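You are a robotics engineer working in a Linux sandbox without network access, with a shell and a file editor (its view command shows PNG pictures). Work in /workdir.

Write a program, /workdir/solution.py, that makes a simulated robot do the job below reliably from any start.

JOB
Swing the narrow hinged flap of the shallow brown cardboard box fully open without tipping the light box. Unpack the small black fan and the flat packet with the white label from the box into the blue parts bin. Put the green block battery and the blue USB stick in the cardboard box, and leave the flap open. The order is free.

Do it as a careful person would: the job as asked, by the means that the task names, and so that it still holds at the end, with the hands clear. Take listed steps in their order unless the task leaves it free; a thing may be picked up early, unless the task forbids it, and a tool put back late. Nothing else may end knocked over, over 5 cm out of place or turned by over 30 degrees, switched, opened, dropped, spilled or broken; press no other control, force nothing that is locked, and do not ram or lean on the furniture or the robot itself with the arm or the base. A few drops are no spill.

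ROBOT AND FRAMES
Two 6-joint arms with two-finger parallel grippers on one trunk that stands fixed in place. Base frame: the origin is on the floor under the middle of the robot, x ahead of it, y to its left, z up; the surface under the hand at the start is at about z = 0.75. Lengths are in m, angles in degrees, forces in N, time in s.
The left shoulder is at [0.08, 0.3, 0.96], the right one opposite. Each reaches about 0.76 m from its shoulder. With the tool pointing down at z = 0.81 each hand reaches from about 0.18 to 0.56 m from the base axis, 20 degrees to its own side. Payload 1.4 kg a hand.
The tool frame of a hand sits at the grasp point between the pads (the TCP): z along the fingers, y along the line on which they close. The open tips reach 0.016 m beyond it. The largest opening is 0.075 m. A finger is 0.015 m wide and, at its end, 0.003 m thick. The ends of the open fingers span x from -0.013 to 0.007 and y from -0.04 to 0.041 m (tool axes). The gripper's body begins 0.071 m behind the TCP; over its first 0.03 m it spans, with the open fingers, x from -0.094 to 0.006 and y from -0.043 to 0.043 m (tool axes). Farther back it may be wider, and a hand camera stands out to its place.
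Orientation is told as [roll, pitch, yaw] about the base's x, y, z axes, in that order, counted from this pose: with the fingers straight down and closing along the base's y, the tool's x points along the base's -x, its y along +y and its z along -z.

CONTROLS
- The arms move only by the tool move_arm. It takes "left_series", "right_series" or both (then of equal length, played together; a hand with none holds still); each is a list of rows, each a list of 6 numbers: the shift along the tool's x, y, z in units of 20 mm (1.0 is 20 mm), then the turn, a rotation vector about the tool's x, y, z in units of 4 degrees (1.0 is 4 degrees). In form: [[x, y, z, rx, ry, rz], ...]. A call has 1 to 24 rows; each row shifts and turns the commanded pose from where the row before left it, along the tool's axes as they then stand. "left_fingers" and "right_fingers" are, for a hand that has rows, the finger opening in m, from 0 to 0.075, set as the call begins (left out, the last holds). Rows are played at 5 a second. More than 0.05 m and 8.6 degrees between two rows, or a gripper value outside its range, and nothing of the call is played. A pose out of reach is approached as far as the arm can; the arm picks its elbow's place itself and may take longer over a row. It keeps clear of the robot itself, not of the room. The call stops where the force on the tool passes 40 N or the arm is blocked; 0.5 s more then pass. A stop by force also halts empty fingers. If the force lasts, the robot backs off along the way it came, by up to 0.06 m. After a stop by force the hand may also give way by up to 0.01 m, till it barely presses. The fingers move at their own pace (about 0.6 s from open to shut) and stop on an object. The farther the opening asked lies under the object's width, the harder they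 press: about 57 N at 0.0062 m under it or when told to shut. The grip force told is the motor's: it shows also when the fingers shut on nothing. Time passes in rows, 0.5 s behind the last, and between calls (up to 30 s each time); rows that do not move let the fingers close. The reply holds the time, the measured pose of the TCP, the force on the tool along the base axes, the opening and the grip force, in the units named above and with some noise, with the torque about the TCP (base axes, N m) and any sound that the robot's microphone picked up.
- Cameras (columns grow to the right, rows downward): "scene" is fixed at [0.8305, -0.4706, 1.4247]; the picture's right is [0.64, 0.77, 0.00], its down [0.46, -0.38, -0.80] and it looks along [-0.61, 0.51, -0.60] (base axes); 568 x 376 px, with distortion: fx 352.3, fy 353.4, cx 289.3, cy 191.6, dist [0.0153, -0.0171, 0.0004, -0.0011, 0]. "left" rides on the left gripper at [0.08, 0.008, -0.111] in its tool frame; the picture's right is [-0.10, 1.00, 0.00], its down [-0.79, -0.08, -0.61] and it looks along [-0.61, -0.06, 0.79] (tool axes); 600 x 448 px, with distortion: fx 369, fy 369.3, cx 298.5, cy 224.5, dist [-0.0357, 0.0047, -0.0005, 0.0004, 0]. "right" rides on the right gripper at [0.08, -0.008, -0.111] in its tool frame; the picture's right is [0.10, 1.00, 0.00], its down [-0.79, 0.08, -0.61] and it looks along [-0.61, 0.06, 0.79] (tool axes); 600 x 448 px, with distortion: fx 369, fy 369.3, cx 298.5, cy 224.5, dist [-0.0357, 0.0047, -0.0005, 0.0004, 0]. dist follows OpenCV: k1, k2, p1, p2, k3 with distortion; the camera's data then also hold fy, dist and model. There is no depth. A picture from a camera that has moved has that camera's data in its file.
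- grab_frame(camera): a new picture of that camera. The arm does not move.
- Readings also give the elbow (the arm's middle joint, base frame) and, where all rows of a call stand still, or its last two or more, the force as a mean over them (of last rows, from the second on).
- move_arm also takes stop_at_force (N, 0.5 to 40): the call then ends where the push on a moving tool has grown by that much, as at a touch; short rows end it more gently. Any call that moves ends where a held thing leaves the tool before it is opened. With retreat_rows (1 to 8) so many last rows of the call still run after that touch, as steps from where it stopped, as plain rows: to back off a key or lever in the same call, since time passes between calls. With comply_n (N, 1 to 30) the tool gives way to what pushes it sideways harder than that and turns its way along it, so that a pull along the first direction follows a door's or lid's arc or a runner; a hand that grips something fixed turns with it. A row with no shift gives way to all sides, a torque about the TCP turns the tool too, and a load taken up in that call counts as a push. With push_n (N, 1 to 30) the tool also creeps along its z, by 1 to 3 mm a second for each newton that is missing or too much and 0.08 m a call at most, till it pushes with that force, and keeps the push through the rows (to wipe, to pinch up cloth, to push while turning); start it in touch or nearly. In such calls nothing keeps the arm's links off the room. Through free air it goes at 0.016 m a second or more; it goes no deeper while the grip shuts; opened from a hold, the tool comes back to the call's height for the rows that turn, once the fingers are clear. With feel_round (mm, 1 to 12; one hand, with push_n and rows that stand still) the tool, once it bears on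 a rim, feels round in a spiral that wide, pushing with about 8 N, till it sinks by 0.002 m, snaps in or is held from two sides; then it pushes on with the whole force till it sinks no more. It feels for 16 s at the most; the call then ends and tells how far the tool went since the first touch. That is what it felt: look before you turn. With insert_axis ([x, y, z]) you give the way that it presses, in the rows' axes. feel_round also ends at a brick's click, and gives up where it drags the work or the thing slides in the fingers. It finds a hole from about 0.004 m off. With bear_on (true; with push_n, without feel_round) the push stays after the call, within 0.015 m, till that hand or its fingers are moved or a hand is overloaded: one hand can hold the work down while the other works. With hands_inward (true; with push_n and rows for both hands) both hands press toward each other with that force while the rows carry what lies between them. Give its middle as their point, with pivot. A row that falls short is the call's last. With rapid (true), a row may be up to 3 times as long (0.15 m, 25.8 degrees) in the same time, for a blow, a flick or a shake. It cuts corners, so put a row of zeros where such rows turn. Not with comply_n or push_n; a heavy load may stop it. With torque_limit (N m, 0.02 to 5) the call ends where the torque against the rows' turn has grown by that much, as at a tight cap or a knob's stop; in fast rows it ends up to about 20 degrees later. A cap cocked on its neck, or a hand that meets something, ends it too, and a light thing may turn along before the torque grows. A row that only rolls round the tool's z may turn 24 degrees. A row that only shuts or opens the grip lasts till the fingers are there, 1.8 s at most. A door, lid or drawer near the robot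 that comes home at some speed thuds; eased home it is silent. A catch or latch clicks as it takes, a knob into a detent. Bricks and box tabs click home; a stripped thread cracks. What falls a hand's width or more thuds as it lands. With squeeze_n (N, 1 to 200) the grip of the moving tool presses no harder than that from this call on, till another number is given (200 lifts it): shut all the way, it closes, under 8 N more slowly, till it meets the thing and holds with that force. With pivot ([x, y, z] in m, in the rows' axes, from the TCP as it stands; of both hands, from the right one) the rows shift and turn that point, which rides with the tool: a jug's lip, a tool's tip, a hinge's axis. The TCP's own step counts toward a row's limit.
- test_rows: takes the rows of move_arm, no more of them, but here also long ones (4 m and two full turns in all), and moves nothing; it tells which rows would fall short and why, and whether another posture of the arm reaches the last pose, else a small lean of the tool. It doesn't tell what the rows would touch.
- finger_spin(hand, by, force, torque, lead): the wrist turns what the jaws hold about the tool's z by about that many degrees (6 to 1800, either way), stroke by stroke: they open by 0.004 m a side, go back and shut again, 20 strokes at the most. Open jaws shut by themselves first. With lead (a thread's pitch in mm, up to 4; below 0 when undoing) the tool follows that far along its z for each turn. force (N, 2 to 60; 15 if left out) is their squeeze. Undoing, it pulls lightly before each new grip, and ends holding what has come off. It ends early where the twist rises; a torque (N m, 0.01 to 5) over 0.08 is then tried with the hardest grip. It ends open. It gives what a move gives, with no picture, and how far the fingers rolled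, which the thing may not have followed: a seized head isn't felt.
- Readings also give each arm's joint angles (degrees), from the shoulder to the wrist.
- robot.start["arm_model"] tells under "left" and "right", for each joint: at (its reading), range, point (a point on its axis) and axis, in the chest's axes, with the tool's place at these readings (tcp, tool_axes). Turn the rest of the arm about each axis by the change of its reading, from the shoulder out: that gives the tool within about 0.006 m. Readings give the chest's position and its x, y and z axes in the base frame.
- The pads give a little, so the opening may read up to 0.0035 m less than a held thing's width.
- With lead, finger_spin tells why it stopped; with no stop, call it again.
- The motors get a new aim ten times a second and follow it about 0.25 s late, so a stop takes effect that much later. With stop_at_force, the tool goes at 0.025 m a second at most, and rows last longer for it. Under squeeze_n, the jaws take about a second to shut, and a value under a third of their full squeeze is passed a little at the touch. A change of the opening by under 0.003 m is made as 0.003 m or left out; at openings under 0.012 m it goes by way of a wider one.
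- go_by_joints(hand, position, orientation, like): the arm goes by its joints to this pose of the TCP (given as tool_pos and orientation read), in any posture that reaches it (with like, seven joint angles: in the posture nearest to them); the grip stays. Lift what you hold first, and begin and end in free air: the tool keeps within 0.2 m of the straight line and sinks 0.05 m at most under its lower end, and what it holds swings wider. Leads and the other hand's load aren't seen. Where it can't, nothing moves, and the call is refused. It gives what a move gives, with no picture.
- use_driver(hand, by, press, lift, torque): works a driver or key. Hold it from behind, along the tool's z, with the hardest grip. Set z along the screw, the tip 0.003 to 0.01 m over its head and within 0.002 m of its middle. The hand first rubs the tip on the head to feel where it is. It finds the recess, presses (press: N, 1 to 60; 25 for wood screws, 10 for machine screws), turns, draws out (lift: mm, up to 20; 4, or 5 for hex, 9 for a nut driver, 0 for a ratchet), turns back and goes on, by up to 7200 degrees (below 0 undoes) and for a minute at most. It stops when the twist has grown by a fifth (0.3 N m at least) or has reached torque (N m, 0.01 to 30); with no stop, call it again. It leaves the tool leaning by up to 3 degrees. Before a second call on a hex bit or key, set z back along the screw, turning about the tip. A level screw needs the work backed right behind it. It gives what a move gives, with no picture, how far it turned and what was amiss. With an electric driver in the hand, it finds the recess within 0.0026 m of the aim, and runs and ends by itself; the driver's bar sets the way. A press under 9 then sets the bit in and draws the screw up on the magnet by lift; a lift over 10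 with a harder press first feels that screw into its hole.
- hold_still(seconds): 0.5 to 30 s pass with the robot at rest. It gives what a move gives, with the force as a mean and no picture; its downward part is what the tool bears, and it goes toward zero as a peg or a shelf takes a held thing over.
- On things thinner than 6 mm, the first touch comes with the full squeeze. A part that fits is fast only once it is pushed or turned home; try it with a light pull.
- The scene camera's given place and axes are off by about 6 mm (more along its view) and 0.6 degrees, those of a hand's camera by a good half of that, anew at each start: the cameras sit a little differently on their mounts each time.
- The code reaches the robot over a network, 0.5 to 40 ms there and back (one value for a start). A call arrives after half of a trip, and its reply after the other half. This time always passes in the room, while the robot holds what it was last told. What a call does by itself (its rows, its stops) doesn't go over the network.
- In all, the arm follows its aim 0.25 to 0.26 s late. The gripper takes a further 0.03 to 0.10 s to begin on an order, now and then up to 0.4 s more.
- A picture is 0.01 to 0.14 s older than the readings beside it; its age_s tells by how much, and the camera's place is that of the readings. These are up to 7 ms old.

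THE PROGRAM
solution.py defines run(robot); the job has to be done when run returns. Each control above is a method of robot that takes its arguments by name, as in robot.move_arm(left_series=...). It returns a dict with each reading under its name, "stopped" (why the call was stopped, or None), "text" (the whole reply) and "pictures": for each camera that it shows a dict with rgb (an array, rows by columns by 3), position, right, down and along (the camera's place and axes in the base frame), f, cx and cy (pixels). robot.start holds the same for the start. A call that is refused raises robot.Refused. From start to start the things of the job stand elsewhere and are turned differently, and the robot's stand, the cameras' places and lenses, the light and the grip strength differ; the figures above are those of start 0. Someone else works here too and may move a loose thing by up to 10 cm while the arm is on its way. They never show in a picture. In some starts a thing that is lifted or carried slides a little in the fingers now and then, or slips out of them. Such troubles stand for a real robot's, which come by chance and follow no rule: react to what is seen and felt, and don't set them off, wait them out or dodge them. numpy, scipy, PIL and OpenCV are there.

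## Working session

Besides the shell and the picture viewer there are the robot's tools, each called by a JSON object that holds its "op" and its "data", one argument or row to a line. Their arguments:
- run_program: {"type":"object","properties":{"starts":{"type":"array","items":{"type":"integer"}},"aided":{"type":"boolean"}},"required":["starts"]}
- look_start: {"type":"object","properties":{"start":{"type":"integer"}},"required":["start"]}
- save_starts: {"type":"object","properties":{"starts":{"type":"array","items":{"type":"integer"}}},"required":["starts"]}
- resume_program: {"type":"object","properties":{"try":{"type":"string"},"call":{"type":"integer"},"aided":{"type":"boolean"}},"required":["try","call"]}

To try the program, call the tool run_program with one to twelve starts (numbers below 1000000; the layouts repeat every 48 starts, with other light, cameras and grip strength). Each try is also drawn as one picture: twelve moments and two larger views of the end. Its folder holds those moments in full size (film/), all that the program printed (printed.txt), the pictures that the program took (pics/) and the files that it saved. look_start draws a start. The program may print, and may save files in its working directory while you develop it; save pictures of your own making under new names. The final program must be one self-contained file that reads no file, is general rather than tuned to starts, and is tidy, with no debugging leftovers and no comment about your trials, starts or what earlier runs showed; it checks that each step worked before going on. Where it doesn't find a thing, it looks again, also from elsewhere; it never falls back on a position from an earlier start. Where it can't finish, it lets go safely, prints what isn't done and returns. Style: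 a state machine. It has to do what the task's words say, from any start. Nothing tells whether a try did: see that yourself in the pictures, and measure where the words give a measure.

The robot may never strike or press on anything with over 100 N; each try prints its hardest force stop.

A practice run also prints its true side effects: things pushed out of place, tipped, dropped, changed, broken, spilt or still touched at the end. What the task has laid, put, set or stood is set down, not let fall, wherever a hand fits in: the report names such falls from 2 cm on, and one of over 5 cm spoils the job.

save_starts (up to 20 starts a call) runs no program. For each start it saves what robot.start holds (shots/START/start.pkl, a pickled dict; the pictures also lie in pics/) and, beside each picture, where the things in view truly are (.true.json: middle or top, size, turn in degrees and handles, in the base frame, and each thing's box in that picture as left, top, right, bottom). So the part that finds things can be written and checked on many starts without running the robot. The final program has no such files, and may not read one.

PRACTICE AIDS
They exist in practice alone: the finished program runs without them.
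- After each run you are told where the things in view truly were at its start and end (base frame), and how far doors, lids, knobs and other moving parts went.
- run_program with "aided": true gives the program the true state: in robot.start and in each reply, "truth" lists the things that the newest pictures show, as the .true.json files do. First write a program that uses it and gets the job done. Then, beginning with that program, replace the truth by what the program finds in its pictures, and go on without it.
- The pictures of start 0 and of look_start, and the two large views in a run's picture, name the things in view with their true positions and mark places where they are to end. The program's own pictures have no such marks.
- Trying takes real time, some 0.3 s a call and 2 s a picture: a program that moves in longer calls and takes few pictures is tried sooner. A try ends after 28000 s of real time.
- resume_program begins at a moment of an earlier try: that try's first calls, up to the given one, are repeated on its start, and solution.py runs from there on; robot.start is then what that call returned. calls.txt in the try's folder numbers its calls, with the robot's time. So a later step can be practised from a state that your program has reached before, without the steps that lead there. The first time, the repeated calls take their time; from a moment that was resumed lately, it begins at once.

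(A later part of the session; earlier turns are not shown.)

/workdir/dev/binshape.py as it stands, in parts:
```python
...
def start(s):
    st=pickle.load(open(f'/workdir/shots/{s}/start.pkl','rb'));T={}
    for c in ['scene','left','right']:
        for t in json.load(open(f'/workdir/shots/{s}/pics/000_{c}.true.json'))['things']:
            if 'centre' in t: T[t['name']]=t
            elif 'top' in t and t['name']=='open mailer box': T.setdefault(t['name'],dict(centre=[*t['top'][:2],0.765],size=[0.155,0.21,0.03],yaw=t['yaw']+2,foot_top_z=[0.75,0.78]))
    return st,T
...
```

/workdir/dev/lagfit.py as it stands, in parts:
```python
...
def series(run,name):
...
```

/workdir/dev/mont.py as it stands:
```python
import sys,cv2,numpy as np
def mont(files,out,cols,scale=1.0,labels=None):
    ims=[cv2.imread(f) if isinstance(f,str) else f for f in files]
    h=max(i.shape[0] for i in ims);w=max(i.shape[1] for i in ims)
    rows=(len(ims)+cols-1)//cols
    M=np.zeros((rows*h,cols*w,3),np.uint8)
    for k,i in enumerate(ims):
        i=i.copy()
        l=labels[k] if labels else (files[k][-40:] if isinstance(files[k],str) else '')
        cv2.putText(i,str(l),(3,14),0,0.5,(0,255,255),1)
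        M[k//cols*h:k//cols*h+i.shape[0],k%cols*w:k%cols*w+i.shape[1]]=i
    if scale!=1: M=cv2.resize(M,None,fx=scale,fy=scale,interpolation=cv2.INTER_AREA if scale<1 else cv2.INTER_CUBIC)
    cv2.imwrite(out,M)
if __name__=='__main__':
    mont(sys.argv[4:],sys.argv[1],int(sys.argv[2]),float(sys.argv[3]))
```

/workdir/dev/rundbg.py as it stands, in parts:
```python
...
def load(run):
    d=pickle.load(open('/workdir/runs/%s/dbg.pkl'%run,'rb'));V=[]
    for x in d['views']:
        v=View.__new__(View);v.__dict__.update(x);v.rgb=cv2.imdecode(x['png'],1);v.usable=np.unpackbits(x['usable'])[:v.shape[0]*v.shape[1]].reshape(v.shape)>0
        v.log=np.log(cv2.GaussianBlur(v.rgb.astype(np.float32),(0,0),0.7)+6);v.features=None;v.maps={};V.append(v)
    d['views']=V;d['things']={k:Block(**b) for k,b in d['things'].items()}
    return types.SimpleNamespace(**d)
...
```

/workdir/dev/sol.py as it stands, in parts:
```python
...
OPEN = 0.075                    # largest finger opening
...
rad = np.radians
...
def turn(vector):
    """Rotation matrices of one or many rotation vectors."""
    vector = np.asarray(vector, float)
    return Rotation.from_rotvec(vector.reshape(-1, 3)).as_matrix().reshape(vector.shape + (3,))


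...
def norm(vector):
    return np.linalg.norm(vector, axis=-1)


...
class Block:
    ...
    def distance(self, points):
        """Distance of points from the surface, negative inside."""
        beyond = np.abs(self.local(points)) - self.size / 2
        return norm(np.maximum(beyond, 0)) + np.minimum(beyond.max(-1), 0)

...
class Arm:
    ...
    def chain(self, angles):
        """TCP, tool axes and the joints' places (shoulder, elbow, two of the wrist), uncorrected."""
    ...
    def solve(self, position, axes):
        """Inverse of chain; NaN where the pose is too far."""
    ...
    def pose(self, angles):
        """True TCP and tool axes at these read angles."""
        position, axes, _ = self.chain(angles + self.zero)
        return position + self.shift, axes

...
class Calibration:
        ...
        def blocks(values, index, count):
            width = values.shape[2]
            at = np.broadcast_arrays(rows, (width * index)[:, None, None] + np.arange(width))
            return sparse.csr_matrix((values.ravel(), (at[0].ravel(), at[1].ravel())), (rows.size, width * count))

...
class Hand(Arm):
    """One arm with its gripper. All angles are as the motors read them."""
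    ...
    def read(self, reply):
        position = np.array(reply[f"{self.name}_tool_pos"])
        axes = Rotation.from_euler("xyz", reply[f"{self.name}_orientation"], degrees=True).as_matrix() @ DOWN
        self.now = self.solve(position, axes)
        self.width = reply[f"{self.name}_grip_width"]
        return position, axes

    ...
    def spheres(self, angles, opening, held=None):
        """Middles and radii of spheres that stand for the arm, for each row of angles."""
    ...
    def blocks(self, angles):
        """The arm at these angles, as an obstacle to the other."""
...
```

```bash
cd /workdir/dev && export OMP_NUM_THREADS=1; cat > t1.py <<'E'
from lagfit import *
np.set_printoptions(linewidth=200,precision=2,suppress=True)
for run in ('015_start5','015_start2','015_start11','015_start4'):
  for name in ('right','left'):
    a,S=series(run,name);way=np.zeros(6);R=[]
    for C,q0,q,F,g in S:
        if a.chain(q)[0][2]>0.8 and np.abs(C[-1]-C[0]).max()>rad(0.1): R.append((C,q))
    def model(x,C):
        p,Rm,_=a.chain(C);p0=S[0][0][0];p0=a.chain(p0)[0];T=turn(x[3:6]/100)
        c=a.solve((p-p0)@T.T+p0+x[:3]/1000,T@Rm);return c
    def res(x,mode):
        out=[];q=None
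        for C,qm in R:
            c=model(x,C);X=(norm((a.chain(qm)[2][2]-a.base)[:2])-0.33)*10
            L=rad(x[6:12]+x[12:18]*X*(mode>0));b=rad(x[18:24]*(mode>1)+x[24:30]*X*(mode>1))
            q=c[0]-b
            for k in c[1:]: q=np.clip(q,k-b-L,k-b+L)
            out.append((qm-q,qm))
        return out
    for mode in (0,2):
        f=lambda x:np.r_[np.nan_to_num(np.degrees([r for r,_ in res(x,mode)])).ravel()/0.15,x[:3]/6,x[3:6]/1.5,x[12:]/0.5]
        x=optimize.least_squares(f,np.r_[np.zeros(6),np.full(6,0.3),np.zeros(18)],loss='soft_l1',max_nfev=12).x
        r,Q=map(np.array,zip(*res(x,mode)));r=np.nan_to_num(r);d=(a.chain(Q+r)[0]-a.chain(Q)[0])*1000
        print(run[4:],name[0],mode,'off',x[:6].round(1),'L',x[6:12],'dL',x[12:15],'b',x[19:22],'db',x[25:28],'sd',np.degrees(r).std(0)[:4],'mm',d.std(0).round(1),flush=True)
E
timeout 500 python t1.py 2>/dev/null
```

```text
start5 r 0 off [-1.1 -0.7 -1.   0.9  0.9  0.8] L [0.18 0.66 0.32 0.22 0.29 0.3 ] dL [0. 0. 0.] b [0. 0. 0.] db [0. 0. 0.] sd [0.09 0.37 0.53 0.38] mm [0.9 0.8 3.3]
start5 r 2 off [-1.2 -0.9 -1.8  1.   0.8  0.7] L [0.2  0.56 0.4  0.17 0.34 0.33] dL [-0.02  0.12 -0.11] b [-0.05  0.36 -0.23] db [-0.09  0.03 -0.03] sd [0.09 0.34 0.5  0.37] mm [0.9 0.9 3. ]
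start5 l 0 off [ 0.1  0.5 -0.6  0.7 -0.1 -0.1] L [0.23 0.66 0.38 0.19 0.26 0.33] dL [0. 0. 0.] b [0. 0. 0.] db [0. 0. 0.] sd [0.1  0.23 0.22 0.15] mm [0.6 0.6 1.1]
start5 l 2 off [0.5 0.5 0.2 0.8 0.1 0. ] L [0.2  0.54 0.41 0.18 0.23 0.33] dL [-0.    0.29  0.17] b [ 0.15 -0.43  0.36] db [ 0.05 -0.14  0.05] sd [0.09 0.14 0.17 0.14] mm [0.7 0.6 0.8]
start2 r 0 off [ 0.3 -0.7 -1.5  0.6 -0.2 -0.1] L [0.19 0.76 0.29 0.15 0.22 0.22] dL [0. 0. 0.] b [0. 0. 0.] db [0. 0. 0.] sd [0.09 0.36 0.47 0.34] mm [1.  0.7 2.3]
start2 r 2 off [-0.1 -1.1 -0.5  0.3 -0.4 -0. ] L [0.14 0.68 0.54 0.11 0.2  0.2 ] dL [ 0.04  0.08 -0.18] b [-0.08 -0.1   0.04] db [-0.19  0.4  -0.2 ] sd [0.09 0.33 0.44 0.33] mm [1.  0.7 2.2]
start2 l 0 off [-1.   0.2 -0.6 -0.7 -0.   0.1] L [0.24 0.66 0.34 0.21 0.27 0.23] dL [0. 0. 0.] b [0. 0. 0.] db [0. 0. 0.] sd [0.12 0.33 0.5  0.24] mm [0.7 1.  2. ]
start2 l 2 off [-1.3  0.3  1.1 -0.5 -0.2  0.1] L [0.24 0.54 0.38 0.17 0.34 0.2 ] dL [-0.    0.18 -0.07] b [-0.25 -0.18  0.34] db [ 0.04  0.09 -0.02] sd [0.11 0.28 0.48 0.23] mm [0.8 1.1 1.3]
start11 r 0 off [ 2.3 -0.2 -0.5  0.3 -0.8  0.6] L [0.15 0.73 0.35 0.15 0.3  0.28] dL [0. 0. 0.] b [0. 0. 0.] db [0. 0. 0.] sd [0.13 0.67 0.85 0.47] mm [1.8 1.1 3.9]
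start11 r 2 off [ 3.5  0.1 -1.9  0.1 -0.8  0.6] L [-0.    0.72  0.35  0.35  0.49  0.2 ] dL [0.1  0.08 0.02] b [ 0.58 -0.34 -0.32] db [-0.1  -0.24  0.28] sd [0.13 0.65 0.79 0.45] mm [1.7 1.2 3.9]
start11 l 0 off [-0.9 -0.8 -0.7 -0.7 -0.3  0.5] L [0.21 0.72 0.46 0.15 0.32 0.26] dL [0. 0. 0.] b [0. 0. 0.] db [0. 0. 0.] sd [0.12 0.34 0.53 0.41] mm [1.3 1.3 1.7]
start11 l 2 off [-1.1 -1.3 -0.3 -0.9 -0.5  0.6] L [ 0.32  0.65  0.38 -0.11  0.52  0.19] dL [-0.07  0.13  0.09] b [-0.17  0.18 -0.2 ] db [-0.07 -0.1   0.06] sd [0.12 0.3  0.53 0.39] mm [1.3 1.2 1.7]
start4 r 0 off [ 1.8  0.3 -0.4 -0.4  1.   0.9] L [0.2  0.68 0.39 0.24 0.3  0.31] dL [0. 0. 0.] b [0. 0. 0.] db [0. 0. 0.] sd [0.12 0.29 0.37 0.3 ] mm [0.9 0.8 2.2]
start4 r 2 off [ 1.9 -0.7 -2.  -0.7  1.3  0.7] L [0.19 0.54 0.36 0.2  0.19 0.35] dL [ 0.01  0.22 -0.  ] b [ 0.31  0.1  -0.17] db [-0.11  0.01 -0.05] sd [0.11 0.27 0.36 0.29] mm [0.9 0.7 1.8]
start4 l 0 off [-0.7 -0.1  0.1  0.7  1.9 -0.3] L [0.17 0.59 0.41 0.21 0.23 0.38] dL [0. 0. 0.] b [0. 0. 0.] db [0. 0. 0.] sd [0.1  0.21 0.24 0.2 ] mm [0.7 0.8 1.3]
start4 l 2 off [-0.4 -0.   0.7  0.4  1.8 -0.2] L [0.18 0.45 0.41 0.18 0.29 0.35] dL [ 0.02  0.18 -0.1 ] b [-0.2  -0.14  0.03] db [ 0.02 -0.05 -0.04] sd [0.08 0.13 0.2  0.18] mm [0.7 0.6 0.9]
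```

```bash
cd /workdir/dev && export OMP_NUM_THREADS=1; cat > t1.py <<'E'
from rundbg import *
np.set_printoptions(linewidth=200,precision=0,suppress=True)
from binshape import start
for run in ('015_start3','015_start6','015_start4'):
    d=pickle.load(open('/workdir/runs/%s/dbg.pkl'%run,'rb'));st,T=start(int(run.split('start')[1]));rb=types.SimpleNamespace(start=st);L,R=Hand(rb,'left'),Hand(rb,'right')
    for kw,o in d['moves']:
        if o['stopped'] or any('reach' in k for k in o):
            L.read(o);R.read(o);m,r=L.spheres(L.now[None],OPEN);B=R.blocks(R.now);D=np.array([b.distance(m[0])-r for b in B]);i,j=np.unravel_index(D.argmin(),D.shape)
            print(run[4:],'L',np.degrees(L.now),L.pose(L.now)[0]*1000,'R',np.degrees(R.now),'gap %.0f block %d sphere %d/%d'%(D.min()*1000,i,j,len(r)),R.chain(R.now)[1].T@(m[0,j]-R.chain(R.now)[0])*1000)
print(L.lengths,L.wrist,np.degrees(L.low),np.degrees(L.high))
E
python t1.py; grep -n -B3 '#92    !!' ../runs/015_start6/log.txt | cut -c1-120; ls ../runs/015_start6/film
```

```text
start3 L [-56.04  49.43  44.5   63.84  29.37  99.85] [468.4 -92.9 934.3] R [10.39  4.81 90.2  84.79 -0.3  -0.01] gap -7 block 0 sphere 122/131 [ -73.09   98.07 -100.81]
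start3 L [-57.32  49.51  33.72  68.78  16.8   96.37] [ 448.3 -139.   968.7] R [ 9.89  4.96 90.21 84.82 -0.7  -0.11] gap -34 block 0 sphere 95/131 [-70.67  17.81 -53.32]
start3 L [-57.71  46.82  55.75  37.45  18.88  78.8 ] [ 456.1 -149.9  913.7] R [10.18  4.83 90.37 84.5  -0.5  -0.02] gap -38 block 0 sphere 98/131 [-79.22  35.44 -25.03]
start3 L [-52.01  59.71  21.59  66.72  -5.32  75.6 ] [ 461.  -169.8  919. ] R [10.17  5.21 90.52 85.06 -1.   -0.33] gap -25 block 0 sphere 97/131 [-91.59  49.13 -46.49]
start3 L [-52.01  59.69  21.44  66.79  -5.3   75.59] [ 461.2 -169.9  920. ] R [10.17  5.21 90.52 85.06 -1.   -0.33] gap -25 block 0 sphere 97/131 [-91.68  49.06 -47.42]
start6 L [-58.67  43.96  33.94  79.29   6.43 -22.95] [ 324.5 -131.4  965. ] R [ 8.95  5.33 89.85 85.19 -4.5  -0.26] gap -20 block 0 sphere 94/131 [-43.46  44.5  -98.7 ]
start6 L [-57.92  43.53  40.26  73.19  16.01  99.63] [ 424.3 -116.2  977.5] R [ 8.26  5.7  90.4  88.11 -6.6   0.06] gap -0 block 0 sphere 95/131 [-55.99  64.93 -68.53]
start6 L [-59.52  43.84  51.09  62.82  11.51 107.94] [ 404.7 -139.1  922.5] R [ 9.29  5.46 88.34 89.29  6.75  2.61] gap -22 block 0 sphere 91/131 [-52.35  31.34  -2.13]
start6 L [-55.61  54.79  24.86  78.4    7.8  108.92] [ 442.7 -146.   946.8] R [ 9.26  5.54 90.3  86.38 -2.28  0.56] gap -29 block 0 sphere 95/131 [-58.17  35.68 -38.22]
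start4 L [-65.58  44.49  63.05  72.08  10.73 106.41] [315.8 -88.5 842.9] R [ 9.58  4.75 90.77 87.04  1.39  1.98] gap 12 block 0 sphere 122/131 [ 19.72 116.59 -34.1 ]
start4 L [-65.58  44.46  63.07  72.1   10.73 106.41] [315.8 -88.4 843.1] R [ 9.57  4.72 90.79 87.04  1.39  1.97] gap 12 block 0 sphere 122/131 [ 19.6  116.78 -34.31]
start4 L [-65.01  47.11  64.51  69.96  10.47 107.45] [316.8 -82.1 816.6] R [ 9.77  5.1  90.6  87.17  0.99  1.77] gap 13 block 0 sphere 122/131 [ 13.45 118.11  -8.87]
start4 L [-65.04  47.16  64.4   70.03  10.47 107.42] [316.7 -82.4 816.7] R [ 9.66  4.99 90.65 87.12  1.09  1.76] gap 13 block 0 sphere 122/131 [ 13.76 118.01  -8.57]
[np.float64(0.020000000000000004), np.float64(0.26394554362595324), np.float64(0.2522604011730735), np.float64(0.07401814629702744)] [-0.04 -0.   -0.17] [-173.    -88.     12.    -74.22  -88.   -118.  ] [148.   118.   161.22 101.78  88.   118.  ]
116- 215/276 #89     play l 23 [405 -95 919] miss [-2.5 0.2 -8.0] w75.1 F [1 -1 1] 
117- 220/281 #90     play l 23 [408 -182 936] miss [51.6 41.8 10.6] w75.1 F [17 4 -7] 
118- 220/282 #91     view 35 left
119: 223/286 #92    !! stopped in row 13 (left hand): the force on the tool passed its limit at 40 N (the readings are f
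00_0s.png
01_17s.png
02_38s.png
03_65s.png
04_87s.png
05_105s.png
06_131s.png
07_156s.png
08_170s.png
09_220s.png
10_241s.png
11_298s.png
```

View /workdir/runs/015_start6/film.png

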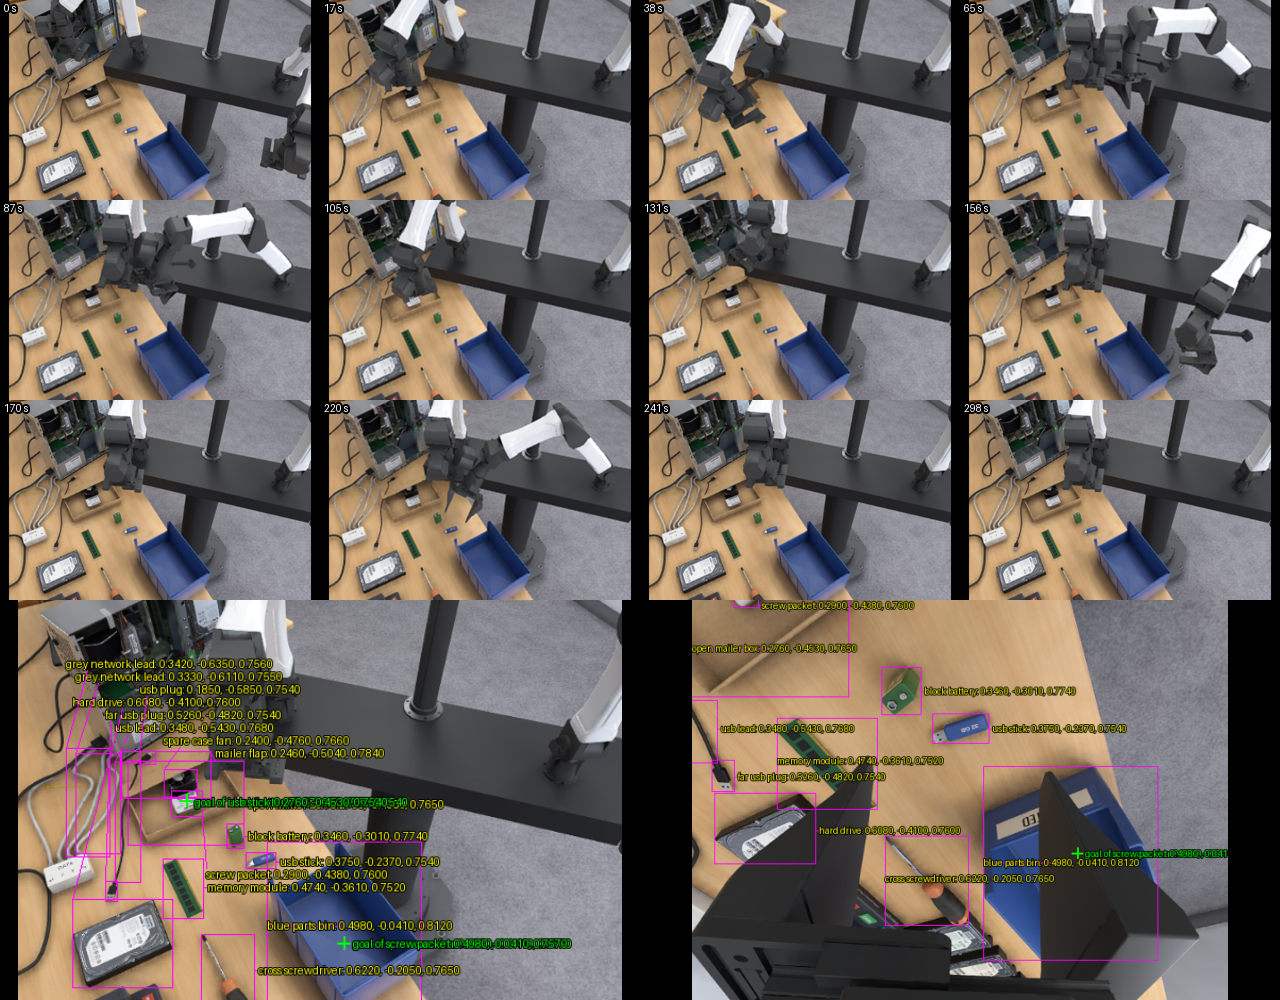

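```bash
cd /workdir && wc -l src/*.py && cat src/a_geometry.py src/b_view.py
```

```text
  185 src/a_geometry.py
   87 src/b_view.py
  220 src/c_calibration.py
  229 src/d_finding.py
  146 src/e_hands.py
  116 src/f_bench.py
  256 src/g_planning.py
  421 src/h_job.py
 1660 total
import itertools
from dataclasses import dataclass, replace

import cv2
import numpy as np
from scipy import ndimage, optimize, sparse
from scipy.sparse.csgraph import connected_components
from scipy.spatial.transform import Rotation

TABLE = 0.75                    # height of the bench top
OPEN = 0.075                    # largest finger opening
TIP = 0.016                     # the fingertips reach this far beyond the TCP
UP = np.array([0.0, 0.0, 1.0])
DOWN = np.diag([-1.0, 1.0, -1.0])       # tool axes at roll = pitch = yaw = 0
rad = np.radians


class Trouble(Exception):
    """A step did not work out; the state machine decides what follows."""


# ---------------------------------------------------------------- geometry

def turn(vector):
    """Rotation matrices of one or many rotation vectors."""
    vector = np.asarray(vector, float)
    return Rotation.from_rotvec(vector.reshape(-1, 3)).as_matrix().reshape(vector.shape + (3,))


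def spin(yaw):
    """Rotation matrices about the vertical."""
    return turn(np.multiply.outer(yaw, UP))


def rotvec(matrix):
    return Rotation.from_matrix(matrix).as_rotvec()


def apply(matrix, vector):
    """Matrix times vector, over any leading axes."""
    return (matrix @ np.asarray(vector, float)[..., None])[..., 0]


def norm(vector):
    return np.linalg.norm(vector, axis=-1)


def combinations(*axes):
    """All combinations of the values, one in a row."""
    return np.stack(np.meshgrid(*axes, indexing="ij"), -1).reshape(-1, len(axes)).astype(float)


CUBE = combinations([-0.5, 0.5], [-0.5, 0.5], [-0.5, 0.5])


@dataclass
class Block:
    """A cuboid: its middle, its axes (as columns) and its edge lengths."""
    centre: np.ndarray
    axes: np.ndarray
    size: np.ndarray

    @classmethod
    def upright(cls, xy, yaw, size, foot=TABLE):
        return cls(np.array([xy[0], xy[1], foot + size[2] / 2]), spin(yaw), np.array(size, float))

    @property
    def yaw(self):
        return np.arctan2(self.axes[1, 0], self.axes[0, 0])

    @property
    def foot(self):
        return self.centre[2] - self.size[2] / 2

    def world(self, local):
        return np.asarray(local, float) @ self.axes.T + self.centre

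    def local(self, world):
        return (np.asarray(world, float) - self.centre) @ self.axes

    def corners(self):
        return self.world(CUBE * self.size)

    def part(self, centre, size, axes=np.eye(3)):
        """A block given in this block's own frame."""
        return Block(self.world(centre), self.axes @ axes, np.array(size, float))

    def grown(self, by):
        return replace(self, size=self.size + 2 * np.asarray(by))

    def distance(self, points):
        """Distance of points from the surface, negative inside."""
        beyond = np.abs(self.local(points)) - self.size / 2
        return norm(np.maximum(beyond, 0)) + np.minimum(beyond.max(-1), 0)

    def covers(self, points, margin=0.0):
        """Whether points lie over the block's footprint."""
        return (np.abs(self.local(points)[..., :2]) <= self.size[:2] / 2 + margin).all(-1)


class Arm:
    """Kinematics of one arm, with the corrections that calibration finds.

    Angles: heading, shoulder, elbow, wrist pitch, wrist side, roll.
    """

    def __init__(self, name, model, chest):
        self.name = name
        real = [0, 1, 3, 4, 5, 6]
        point = np.array(model["point"])[real] + chest
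        axis = np.array(model["axis"])[real]
        wrist = point[5] + axis[5] * ((point[4] - point[5]) @ axis[5])
        upper, fore = point[2] - point[1], point[3] - point[2]
        self.base = np.array([point[0, 0], point[0, 1], point[1, 2]])
        self.lengths = [norm(point[1] - self.base), norm(upper), norm(fore), norm(wrist - point[3])]
        self.wrist = np.array(model["tool_axes"]) @ (wrist - model["tcp"] - chest)
        bend = rad(model["at"][3]) - np.arccos(upper @ fore / norm(upper) / norm(fore))
        side = np.sign(axis[0, 2])
        span = rad(np.array(model["range"])[real]) - np.array([0, 0, bend, -bend, np.pi / 2, 0])[:, None]
        self.low, self.high = np.sort(span * np.array([side, 1, 1, 1, -side, side])[:, None]).T.copy()
        self.low[2] = rad(12)           # stay off the stretched elbow
        self.zero = np.zeros(6)         # true angles less the read ones
        self.shift = np.zeros(3)        # true place of the shoulder less the nominal one
        self.mount = None               # camera position and axes in the tool frame

    def chain(self, angles):
        """TCP, tool axes and the joints' places (shoulder, elbow, two of the wrist), uncorrected."""
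        heading, shoulder, elbow, pitch, side, roll = np.moveaxis(angles, -1, 0)[..., None]
        ahead = np.concatenate([np.cos(heading), np.sin(heading), 0 * heading], -1)
        joints, place = [], self.base
        slopes = [np.pi / 2, shoulder, shoulder + elbow, shoulder + elbow + pitch]
        for length, slope in zip(self.lengths, slopes):
            link = np.sin(slope) * ahead + np.cos(slope) * UP
            place = place + length * link
            joints.append(place)
        z = np.cos(side) * link + np.sin(side) * np.cross(UP, ahead)
        x = np.cos(slopes[3]) * ahead - np.sin(slopes[3]) * UP
        x = np.cos(roll) * x + np.sin(roll) * np.cross(z, x)
        axes = np.stack([x, np.cross(z, x), z], -1)
        return place - axes @ self.wrist, axes, np.stack(joints, -2)

    def solve(self, position, axes):
        """Inverse of chain; NaN where the pose is too far."""
        offset, upper, fore, hand = self.lengths
        wrist = position + axes @ self.wrist - self.base
        heading = np.arctan2(wrist[..., 1], wrist[..., 0])
        ahead = np.stack([np.cos(heading), np.sin(heading), 0 * heading], -1)
        x, z = np.broadcast_arrays(axes[..., 0], axes[..., 2], ahead)[:2]
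        slope = np.arctan2((z * ahead).sum(-1), z[..., 2]) % (2 * np.pi)
        side = np.arcsin(np.clip((z * np.cross(UP, ahead)).sum(-1), -1, 1))
        out = norm(wrist[..., :2]) - offset - hand * np.sin(slope)
        rise = wrist[..., 2] - hand * np.cos(slope)
        cosine = (out ** 2 + rise ** 2 - upper ** 2 - fore ** 2) / (2 * upper * fore)
        elbow = np.arccos(np.where(np.abs(cosine) <= 1, cosine, np.nan))
        shoulder = np.arctan2(out, rise) - np.arctan2(fore * np.sin(elbow), upper + fore * np.cos(elbow))
        level = np.cos(slope)[..., None] * ahead - np.sin(slope)[..., None] * UP
        roll = np.arctan2((x * np.cross(z, level)).sum(-1), (x * level).sum(-1))
        return np.stack([heading, shoulder, elbow, slope - shoulder - elbow, side, roll], -1)

    def pose(self, angles):
        """True TCP and tool axes at these read angles."""
        position, axes, _ = self.chain(angles + self.zero)
        return position + self.shift, axes

    def angles(self, position, axes):
        """Read angles at which the tool truly has this pose."""
        return self.solve(position - self.shift, axes) - self.zero

    def slack(self, angles):
        """How far the joints stay from their ends; negative when out of reach."""
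        return np.nan_to_num(np.minimum(angles - self.low, self.high - angles).min(-1), nan=-1.0)

    def camera(self, angles):
        position, axes = self.pose(angles)
        return position + axes @ self.mount[0], axes @ self.mount[1]


def finger_outline(opening, side):
    """Corners of one finger in the tool frame."""
    corners = np.array([[0.006, 0.0, TIP], [0.006, 0.003, TIP], [-0.006, 0.0, TIP], [-0.006, 0.003, TIP],
                        [0.006, 0.0, -0.066], [0.006, 0.025, -0.066], [0.006, 0.025, -0.052],
                        [-0.094, 0.0, -0.066], [-0.094, 0.025, -0.066], [-0.094, 0.0, -0.052]])
    return (corners + [0, opening / 2, 0]) * [1, side, 1]


# ---------------------------------------------------------------- pictures

class View:
    """An undistorted picture and the pose of its camera."""

    def __init__(self, picture, camera, angles=None, opening=OPEN):
        self.camera, self.angles, self.opening = camera, angles, opening
        self.lens = np.array([[picture["f"], 0, picture["cx"]],
                              [0, picture.get("fy", picture["f"]), picture["cy"]], [0, 0, 1]], float)
        raw = np.ascontiguousarray(picture["rgb"], np.uint8)
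        self.shape = raw.shape[:2]
        maps = cv2.initUndistortRectifyMap(self.lens, np.array(picture.get("dist", np.zeros(5)), float), None,
                                           self.lens, self.shape[::-1], cv2.CV_32FC1)
        self.rgb = cv2.remap(raw, *maps, cv2.INTER_CUBIC, borderMode=cv2.BORDER_REPLICATE)
        self.position = np.array(picture["position"], float)
        self.axes = turn(rotvec(np.array([picture[key] for key in ("right", "down", "along")]).T))
        self.told = self.position, self.axes
        self.usable = np.pad(np.ones(np.array(self.shape) - 6, bool), 3)
        self.log = np.log(cv2.GaussianBlur(self.rgb.astype(np.float32), (0, 0), 0.7) + 6)
        self.bench = None               # the bench's colour in this camera, as logarithms
        self.features, self.maps = None, {}

    def project(self, points):
        seen = (np.asarray(points, float) - self.position) @ self.axes @ self.lens.T
        return seen[..., :2] / np.maximum(seen[..., 2:], 1e-3)

    def ground(self, pixels, height):
        """Where the rays of these pixels meet a level plane."""
        pixels = np.asarray(pixels, float)
        rays = np.concatenate([pixels, np.ones_like(pixels[..., :1])], -1) @ (self.axes @ np.linalg.inv(self.lens)).T
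        return self.position + rays * (height - self.position[2]) / np.minimum(rays[..., 2:], -1e-3)

    def silhouette(self, points, margin=0):
        """The pixels that the convex hull of these points covers."""
        mask = np.zeros(self.shape, np.uint8)
        hull = cv2.convexHull(np.round(np.clip(self.project(points), -3000, 3000) * 16).astype(np.int32))
        cv2.fillConvexPoly(mask, hull, 1, cv2.LINE_8, 4)
        if margin:
            cv2.polylines(mask, [hull], True, 1, 2 * margin, cv2.LINE_8, 4)
        return mask > 0

    def hide_gripper(self, position, axes, held):
        plate = Block(np.array([-0.044, 0, -0.077]), np.eye(3), np.array([0.1, self.opening + 0.05, 0.026]))
        parts = [finger_outline(self.opening, -1), finger_outline(self.opening, 1), plate.corners()]
        for part in parts + ([held.grown(0.004).corners()] if held else []):
            self.usable &= ~self.silhouette(position + part @ axes.T, 10)


class Grid:
    """A level raster on which pictures are seen from straight above."""

    def __init__(self, low, high, step):
        self.low, self.step = np.array(low[:2], float), step
        self.size = tuple(int(n) for n in np.ceil((np.array(high[:2]) - self.low) / step) + 1)

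    def warp(self, view, image, height):
        plane = np.array([[self.step, 0, self.low[0]], [0, self.step, self.low[1]], [0, 0, height]])
        plane[:, 2] -= view.position
        return cv2.warpPerspective(image, view.lens @ view.axes.T @ plane, self.size,
                                   flags=cv2.INTER_LINEAR | cv2.WARP_INVERSE_MAP)

    def world(self, pixels, height):
        xy = self.low + np.asarray(pixels, float) * self.step
        return np.concatenate([xy, np.full_like(xy[..., :1], height)], -1)

    def pixel(self, points):
        return (np.asarray(points)[..., :2] - self.low) / self.step

    def points(self, height):
        return self.world(np.stack(np.meshgrid(*map(np.arange, self.size)), -1), height)


def lookup(image, pixels, outside=0.0):
    """Interpolated values of an image at (column, row) places."""
    return ndimage.map_coordinates(image, [pixels[..., 1], pixels[..., 0]], order=1, cval=outside, output=np.float32)


def disc(radius):
    return cv2.getStructuringElement(cv2.MORPH_ELLIPSE, (2 * radius + 1,) * 2)


def woody(view):
    """Pixels with the hue of wood or cardboard."""
    red, green, blue = cv2.split(np.log(cv2.GaussianBlur(view.rgb, (0, 0), 1.0) + np.float32(4)))
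    return (red - blue > 0.25) & (red - blue < 1.2) & (red - green > 0.05) & (green - blue > 0.1) & (red > 4.4)
```

```bash
cd /workdir && cat src/e_hands.py src/f_bench.py
```

```text
# ---------------------------------------------------------------- the hands

ROBOT = [Block(np.array([0.05, 0.0, 0.825]), np.eye(3), np.array([0.22, 0.86, 0.05])),      # the shoulder beam
         Block(np.array([0.06, 0.3, 0.92]), np.eye(3), np.array([0.1, 0.1, 0.16])),
         Block(np.array([0.06, -0.3, 0.92]), np.eye(3), np.array([0.1, 0.1, 0.16]))]
LAG = rad(np.array([0.17, 0.42, 0.3, 0.17, 0.2, 0.2]))       # friction holds a moving joint this far back


def gripper_spheres(opening):
    """Points on the gripper in the tool frame, each with a radius."""
    rise, across, outer, side = combinations(np.linspace(0, 1, 8), [0, 0.33, 0.67, 1], [0, 1], [-1, 1]).T
    fingers = np.c_[0.006 - across * (0.012 + 0.088 * rise), side * (opening / 2 + outer * (0.003 + 0.022 * rise)),
                    TIP - 0.07 * rise, 0 * rise][(outer == 1) | (across % 1 == 0)]
    plate = combinations([-0.084, -0.044, -0.004], [-0.036, 0, 0.036], [-0.078], [0.012])
    camera = combinations([0.075, 0.095], [-0.018, 0, 0.018], [-0.11, -0.13], [0.006])
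    body = [[-0.044, 0, -0.11, 0.032], [-0.044, 0, -0.14, 0.032], [-0.08, 0, -0.105, 0.022],
            [0.01, 0, -0.12, 0.012], [0.04, 0, -0.12, 0.012]]
    return np.vstack([fingers, plate, camera, body])


def surface_points(block):
    return block.world(combinations(*[np.linspace(-0.5, 0.5, 4)] * 2, [-0.5, 0.5]) * block.size)


class Hand(Arm):
    """One arm with its gripper. All angles are as the motors read them."""

    def __init__(self, robot, name):
        super().__init__(name, robot.start["arm_model"][name], np.array(robot.start["chest position"]))
        self.robot = robot
        self.way = np.zeros(6)          # the sense in which each joint moved last
        self.held = None                # the held item's block, in the tool frame
        position, axes = self.read(robot.start)
        view = View(robot.start["pictures"][name], name)
        self.mount = self.told_mount = axes.T @ (view.position - position), axes.T @ view.axes

    def read(self, reply):
        position = np.array(reply[f"{self.name}_tool_pos"])
        axes = Rotation.from_euler("xyz", reply[f"{self.name}_orientation"], degrees=True).as_matrix() @ DOWN
        self.now = self.solve(position, axes)
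        self.width = reply[f"{self.name}_grip_width"]
        return position, axes

    def picture(self):
        view = View(self.robot.grab_frame(camera=self.name)["pictures"][self.name], self.name, opening=self.width)
        axes = view.axes @ self.told_mount[1].T
        view.angles = self.solve(view.position - axes @ self.told_mount[0], axes)
        view.position, view.axes = self.camera(view.angles)
        view.hide_gripper(*self.pose(view.angles), self.held)
        return view

    def play(self, path, **options):
        """Send one call through these angles, leading each joint by its lag; tells why it ended early, if so."""
        commands = [self.now + LAG * self.way]
        for before, angles in zip([self.now, *path], path):
            self.way = np.where(np.abs(angles - before) > rad(0.04), np.sign(angles - before), self.way)
            commands.append(angles + LAG * self.way)
        positions, axes, _ = self.chain(np.array(commands))
        back = axes[:-1].transpose(0, 2, 1)
        rows = np.c_[apply(back, np.diff(positions, axis=0)) / 0.02, rotvec(back @ axes[1:]) / rad(4)]
        reply = self.robot.move_arm(**{f"{self.name}_series": rows.tolist()}, **options)
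        self.read(reply)
        return reply["stopped"] or next((key for key in reply if "out of reach" in key), None)

    def follow(self, path, step=0.04, **options):
        """Move along angles, easing in and out, with rows of at most this length (one, or one a waypoint)."""
        path = np.vstack([self.now, path])
        at = np.linspace(0, len(path) - 1, 6 * len(path) - 5)
        path = np.array([np.interp(at, np.arange(len(path)), joint) for joint in path.T]).T
        positions, axes, _ = self.chain(path)
        step = np.repeat(step, 6) if np.ndim(step) else step
        turned = np.maximum(norm(rotvec(axes[:-1].transpose(0, 2, 1) @ axes[1:])), np.abs(np.diff(path.T)).max(0) / 2)
        effort = np.r_[0, np.cumsum(np.maximum(norm(np.diff(positions, axis=0)) / step,
                                               turned / np.minimum(rad(7), 8 * step)) + 1e-9)]
        calls = int(effort[-1] // 20) + 1
        rows = np.arange(max(6, int(effort[-1] / calls) + 5))
        speeds = np.minimum(np.minimum((rows + 1) / 2, (rows[::-1] + 0.5) / 5), 1)      # a sudden halt overshoots
        for call in range(calls):
            marks = effort[-1] * (call + np.cumsum(speeds) / speeds.sum()) / calls
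            stopped = self.play(np.array([np.interp(marks, effort, joint) for joint in path.T]).T, **options)
            if stopped:
                return stopped
        return None

    def miss(self, angles):
        return norm(self.pose(angles)[0] - self.pose(self.now)[0])

    def settle(self, angles, within=0.002, tries=2):
        """Make up for what friction has left of the way to these angles."""
        for _ in range(tries):
            if not within < self.miss(angles) < 0.02 or self.follow([angles]):
                break

    def fingers(self, opening, **options):
        self.play([self.now] * 2, **{f"{self.name}_fingers": float(opening)}, **options)

    def spheres(self, angles, opening, held=None):
        """Middles and radii of spheres that stand for the arm, for each row of angles."""
        position, axes, joints = self.chain(angles + self.zero)
        tool = gripper_spheres(opening)
        if held is not None:
            tool = np.vstack([tool, np.pad(surface_points(held), [(0, 0), (0, 1)])])
        elbow, pitch, wrist = joints[:, 1], joints[:, 2], joints[:, 3]
        link = (wrist - pitch) / self.lengths[3]
        motor = wrist + 0.04 * np.cross(np.cross(UP, wrist - self.base) / norm((wrist - self.base)[:, None, :2]), -link)
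        arm = np.stack([motor, wrist, (wrist + pitch) / 2, *np.linspace(pitch, elbow, 6)], 1)
        middles = np.concatenate([position[:, None] + tool[:, :3] @ axes.transpose(0, 2, 1), arm], 1)
        return middles + self.shift, np.r_[tool[:, 3], [0.04] * arm.shape[1]]

    def gaps(self, angles, blocks, opening, held=None, floor=-np.inf):
        """For each row of angles, the least distance from the blocks, the robot's body and a level floor."""
        middles, radii = self.spheres(angles, opening, held)
        gap = middles[..., 2] - floor
        for block in blocks + ROBOT:
            if (block.distance(middles[:, ::8]) < 0.16).any():
                gap = np.minimum(gap, block.distance(middles))
        if any((block.distance(middles[:, ::8]) < 0.06).any() for block in ROBOT):
            as_read = self.spheres(angles - self.zero, opening)[0] - self.shift       # the robot guards by these
            own = np.min([block.distance(as_read[:, :100]) for block in ROBOT], 0)
            gap[:, :100] = np.minimum(gap[:, :100], own - 0.003)
        return np.minimum((gap - radii).min(-1), 0.06)

    def rest(self):
        """The angles at which the hand waits, clear of the other."""
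        axes = spin(rad(25 if self.name == "left" else 10))
        return self.angles(self.base + axes @ [0.25, 0, 0], axes @ DOWN)

    def blocks(self, angles):
        """The arm at these angles, as an obstacle to the other."""
        position, axes, joints = self.chain(angles + self.zero)
        blocks = [Block(position + axes @ [0, 0, -0.09], axes, np.array([0.21, 0.13, 0.22]))]
        for start, end in zip(joints, joints[1:]):
            along, across = (end - start) / norm(end - start), spin(angles[0])[:, 1]
            blocks.append(Block((start + end) / 2, np.c_[along, across, np.cross(along, across)],
                                np.array([norm(end - start) + 0.08, 0.09, 0.12])))
        return blocks

    def leaning(self, positions, axes):
        """Angles for these poses, each leaned away from the shoulder as little as its reach needs."""
        across = np.cross(positions - self.base, UP)
        leans = turn((across / norm(across)[..., None])[..., None, :] * rad(np.arange(0, 41, 4))[:, None])
        options = self.angles(positions[..., None, :], leans @ axes[..., None, :, :])
        first = (self.slack(options) > rad(3)).argmax(-1)
        return np.take_along_axis(options, first[..., None, None], -2)[..., 0, :]


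# ---------------------------------------------------------------- what stands on the bench

GOALS = {"fan": "bin", "packet": "bin", "battery": "box", "stick": "box"}
WALLS = {"box": (0.007, 0.0075), "bin": (0.011, 0.007)}         # thickness at the ends and at the sides
SURE = {"box": 0.3, "bin": 0.35, "fan": 0.5, "packet": 0.5, "battery": 0.5, "stick": 0.45}      # least scores


def padded(name, block):
    """An item with what sticks out of its coloured body: the plug, at either end, or the terminals."""
    extra = {"stick": 0.014, "battery": 0.003}.get(name, 0.0)
    return block.grown(extra * (block.size == block.size.max()))


class Bench:
    """Where the things are, as last seen."""

    def __init__(self):
        self.things = {}
        self.lost = {}                  # where things were last, that are no longer there
        self.flap = FLAP_SHUT
        self.backdrop = []
        self.grid = Grid(*BENCH, 0.003)
        self.bare = np.zeros(self.grid.size[::-1], np.float32)      # 1 bare wood, -1 cluttered, 0 not seen

    def mark_backdrop(self):
        """Keep-out space behind the flap, which the upright computer and its leads take."""
        computer = self.things["box"].part([-0.0675, -0.271, 0.154], [0.405, 0.104, 0.34], spin(rad(17)))
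        self.backdrop = [computer, computer.part([0.22, 0, -0.065], [0.04, 0.1, 0.21])]

    def walls(self, name):
        block, (end, side) = self.things[name], WALLS[name]
        length, width, height = block.size
        return ([block.part([sign * (length - end) / 2, 0, 0], [end, width, height]) for sign in (-1, 1)]
                + [block.part([0, sign * (width - side) / 2, 0], [length, side, height]) for sign in (-1, 1)])

    def flap_block(self):
        axes, width = turn([self.flap, 0, 0]), FLAP_ENDS[:, 1].max()
        return self.things["box"].part(HINGE + axes[:, 1] * width / 2, [BOX_SIZE[0], width, 0.003], axes)

    def obstacles(self, *but):
        blocks = list(self.backdrop)
        for name, block in self.things.items():
            if name not in but:
                blocks += self.walls(name) if name in WALLS else [padded(name, block)]
        if "box" in self.things and not {"box", "flap"} & set(but):
            blocks.append(self.flap_block())
        return blocks

    def container(self, point):
        """The name of the container that stands under a point, or None."""
        return next((name for name in WALLS if name in self.things and self.things[name].covers(point)), None)

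    def floor(self, point):
        return TABLE + FLOOR * bool(self.container(point))

    def stowed(self, name):
        """Whether an item lies wholly in its container."""
        item, container = self.things.get(name), self.things.get(GOALS[name])
        return bool(item and container and container.covers(item.corners(), 0.002).all())

    def screens(self, name):
        """What may hide a thing in a picture."""
        blocks = self.obstacles(name, *[other for other in ITEMS if name in WALLS])
        return blocks + ROBOT

    def search(self, name, views, last):
        """The best fit of a thing in the views, near its last place or anywhere, and its score."""
        if name == "box":
            return find_box(views, last and last.centre, yaw=last and last.yaw)
        screens, near = self.screens(name), last and last.centre
        if name == "bin":
            return find_upright(views, "blue", BIN_SIZE, TABLE, screens, near)
        colour, sizes = ITEMS[name]
        foot = self.floor(near) if last else TABLE
        looks = [(sizes[0], True)] * (name == "fan") + [(size, False) for size in sizes]
        fits = [find_upright(views, colour, size, foot, screens, near, hub=hub) for size, hub in looks]
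        usual = tuple(last.size) if last else sizes[0]
        best = int(np.argmax([score + 0.1 * (size == usual) + 0.08 * hub for (_, score), (size, hub) in zip(fits, looks)]))
        place, (size, hub) = fits[best][0].centre, looks[best]
        if self.floor(place) != foot:
            return find_upright(views, colour, size, self.floor(place), screens, place, 0.005, hub)
        return fits[best]

    def locate(self, name, views, anywhere=False, doubt=0.0):
        """Update a thing's place from the views, and tell whether it was seen."""
        last = self.things.get(name)
        block, score = self.search(name, views, last)
        if score < SURE[name] - doubt and last and anywhere:
            block, score = self.search(name, views, None)
        if score >= SURE[name] - doubt:
            self.things[name] = block
        return score >= SURE[name] - doubt

    def locate_covered_fan(self, views):
        """Under the shut flap only the fan's place along the hinge shows; take it to reach back to the wall."""
        box, size = self.things["box"], ITEMS["fan"][1][0]
        fan, score = find_upright(views, "dark", size, TABLE + FLOOR, self.walls("box"), box.centre, 0.06)
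        if score > 0.25:
            place = box.world([box.local(fan.centre)[0], HINGE[1] + WALLS["box"][1] + size[1] / 2, 0])
            self.things["fan"] = Block.upright(place, box.yaw, size, TABLE + FLOOR)

    def lose(self, name):
        if name in self.things:
            self.lost[name] = self.things.pop(name).centre

    def note_clutter(self, view):
        seen = visible(view, self.grid, TABLE, [block.grown(0.006) for block in self.obstacles() + ROBOT])
        seen &= norm(self.grid.points(TABLE) - view.position) < 1.5 * (view.position[2] - TABLE)
        self.bare[seen] = 2 * self.grid.warp(view, colour_map(view, "wood"), TABLE)[seen] - 1

    def room(self, points, unseen_counts):
        """Level distance of points from clutter."""
        free = ndimage.median_filter(self.bare, 3) > (0.2 if unseen_counts else -0.2)
        return lookup(ndimage.distance_transform_edt(free) * self.grid.step, self.grid.pixel(points))
```

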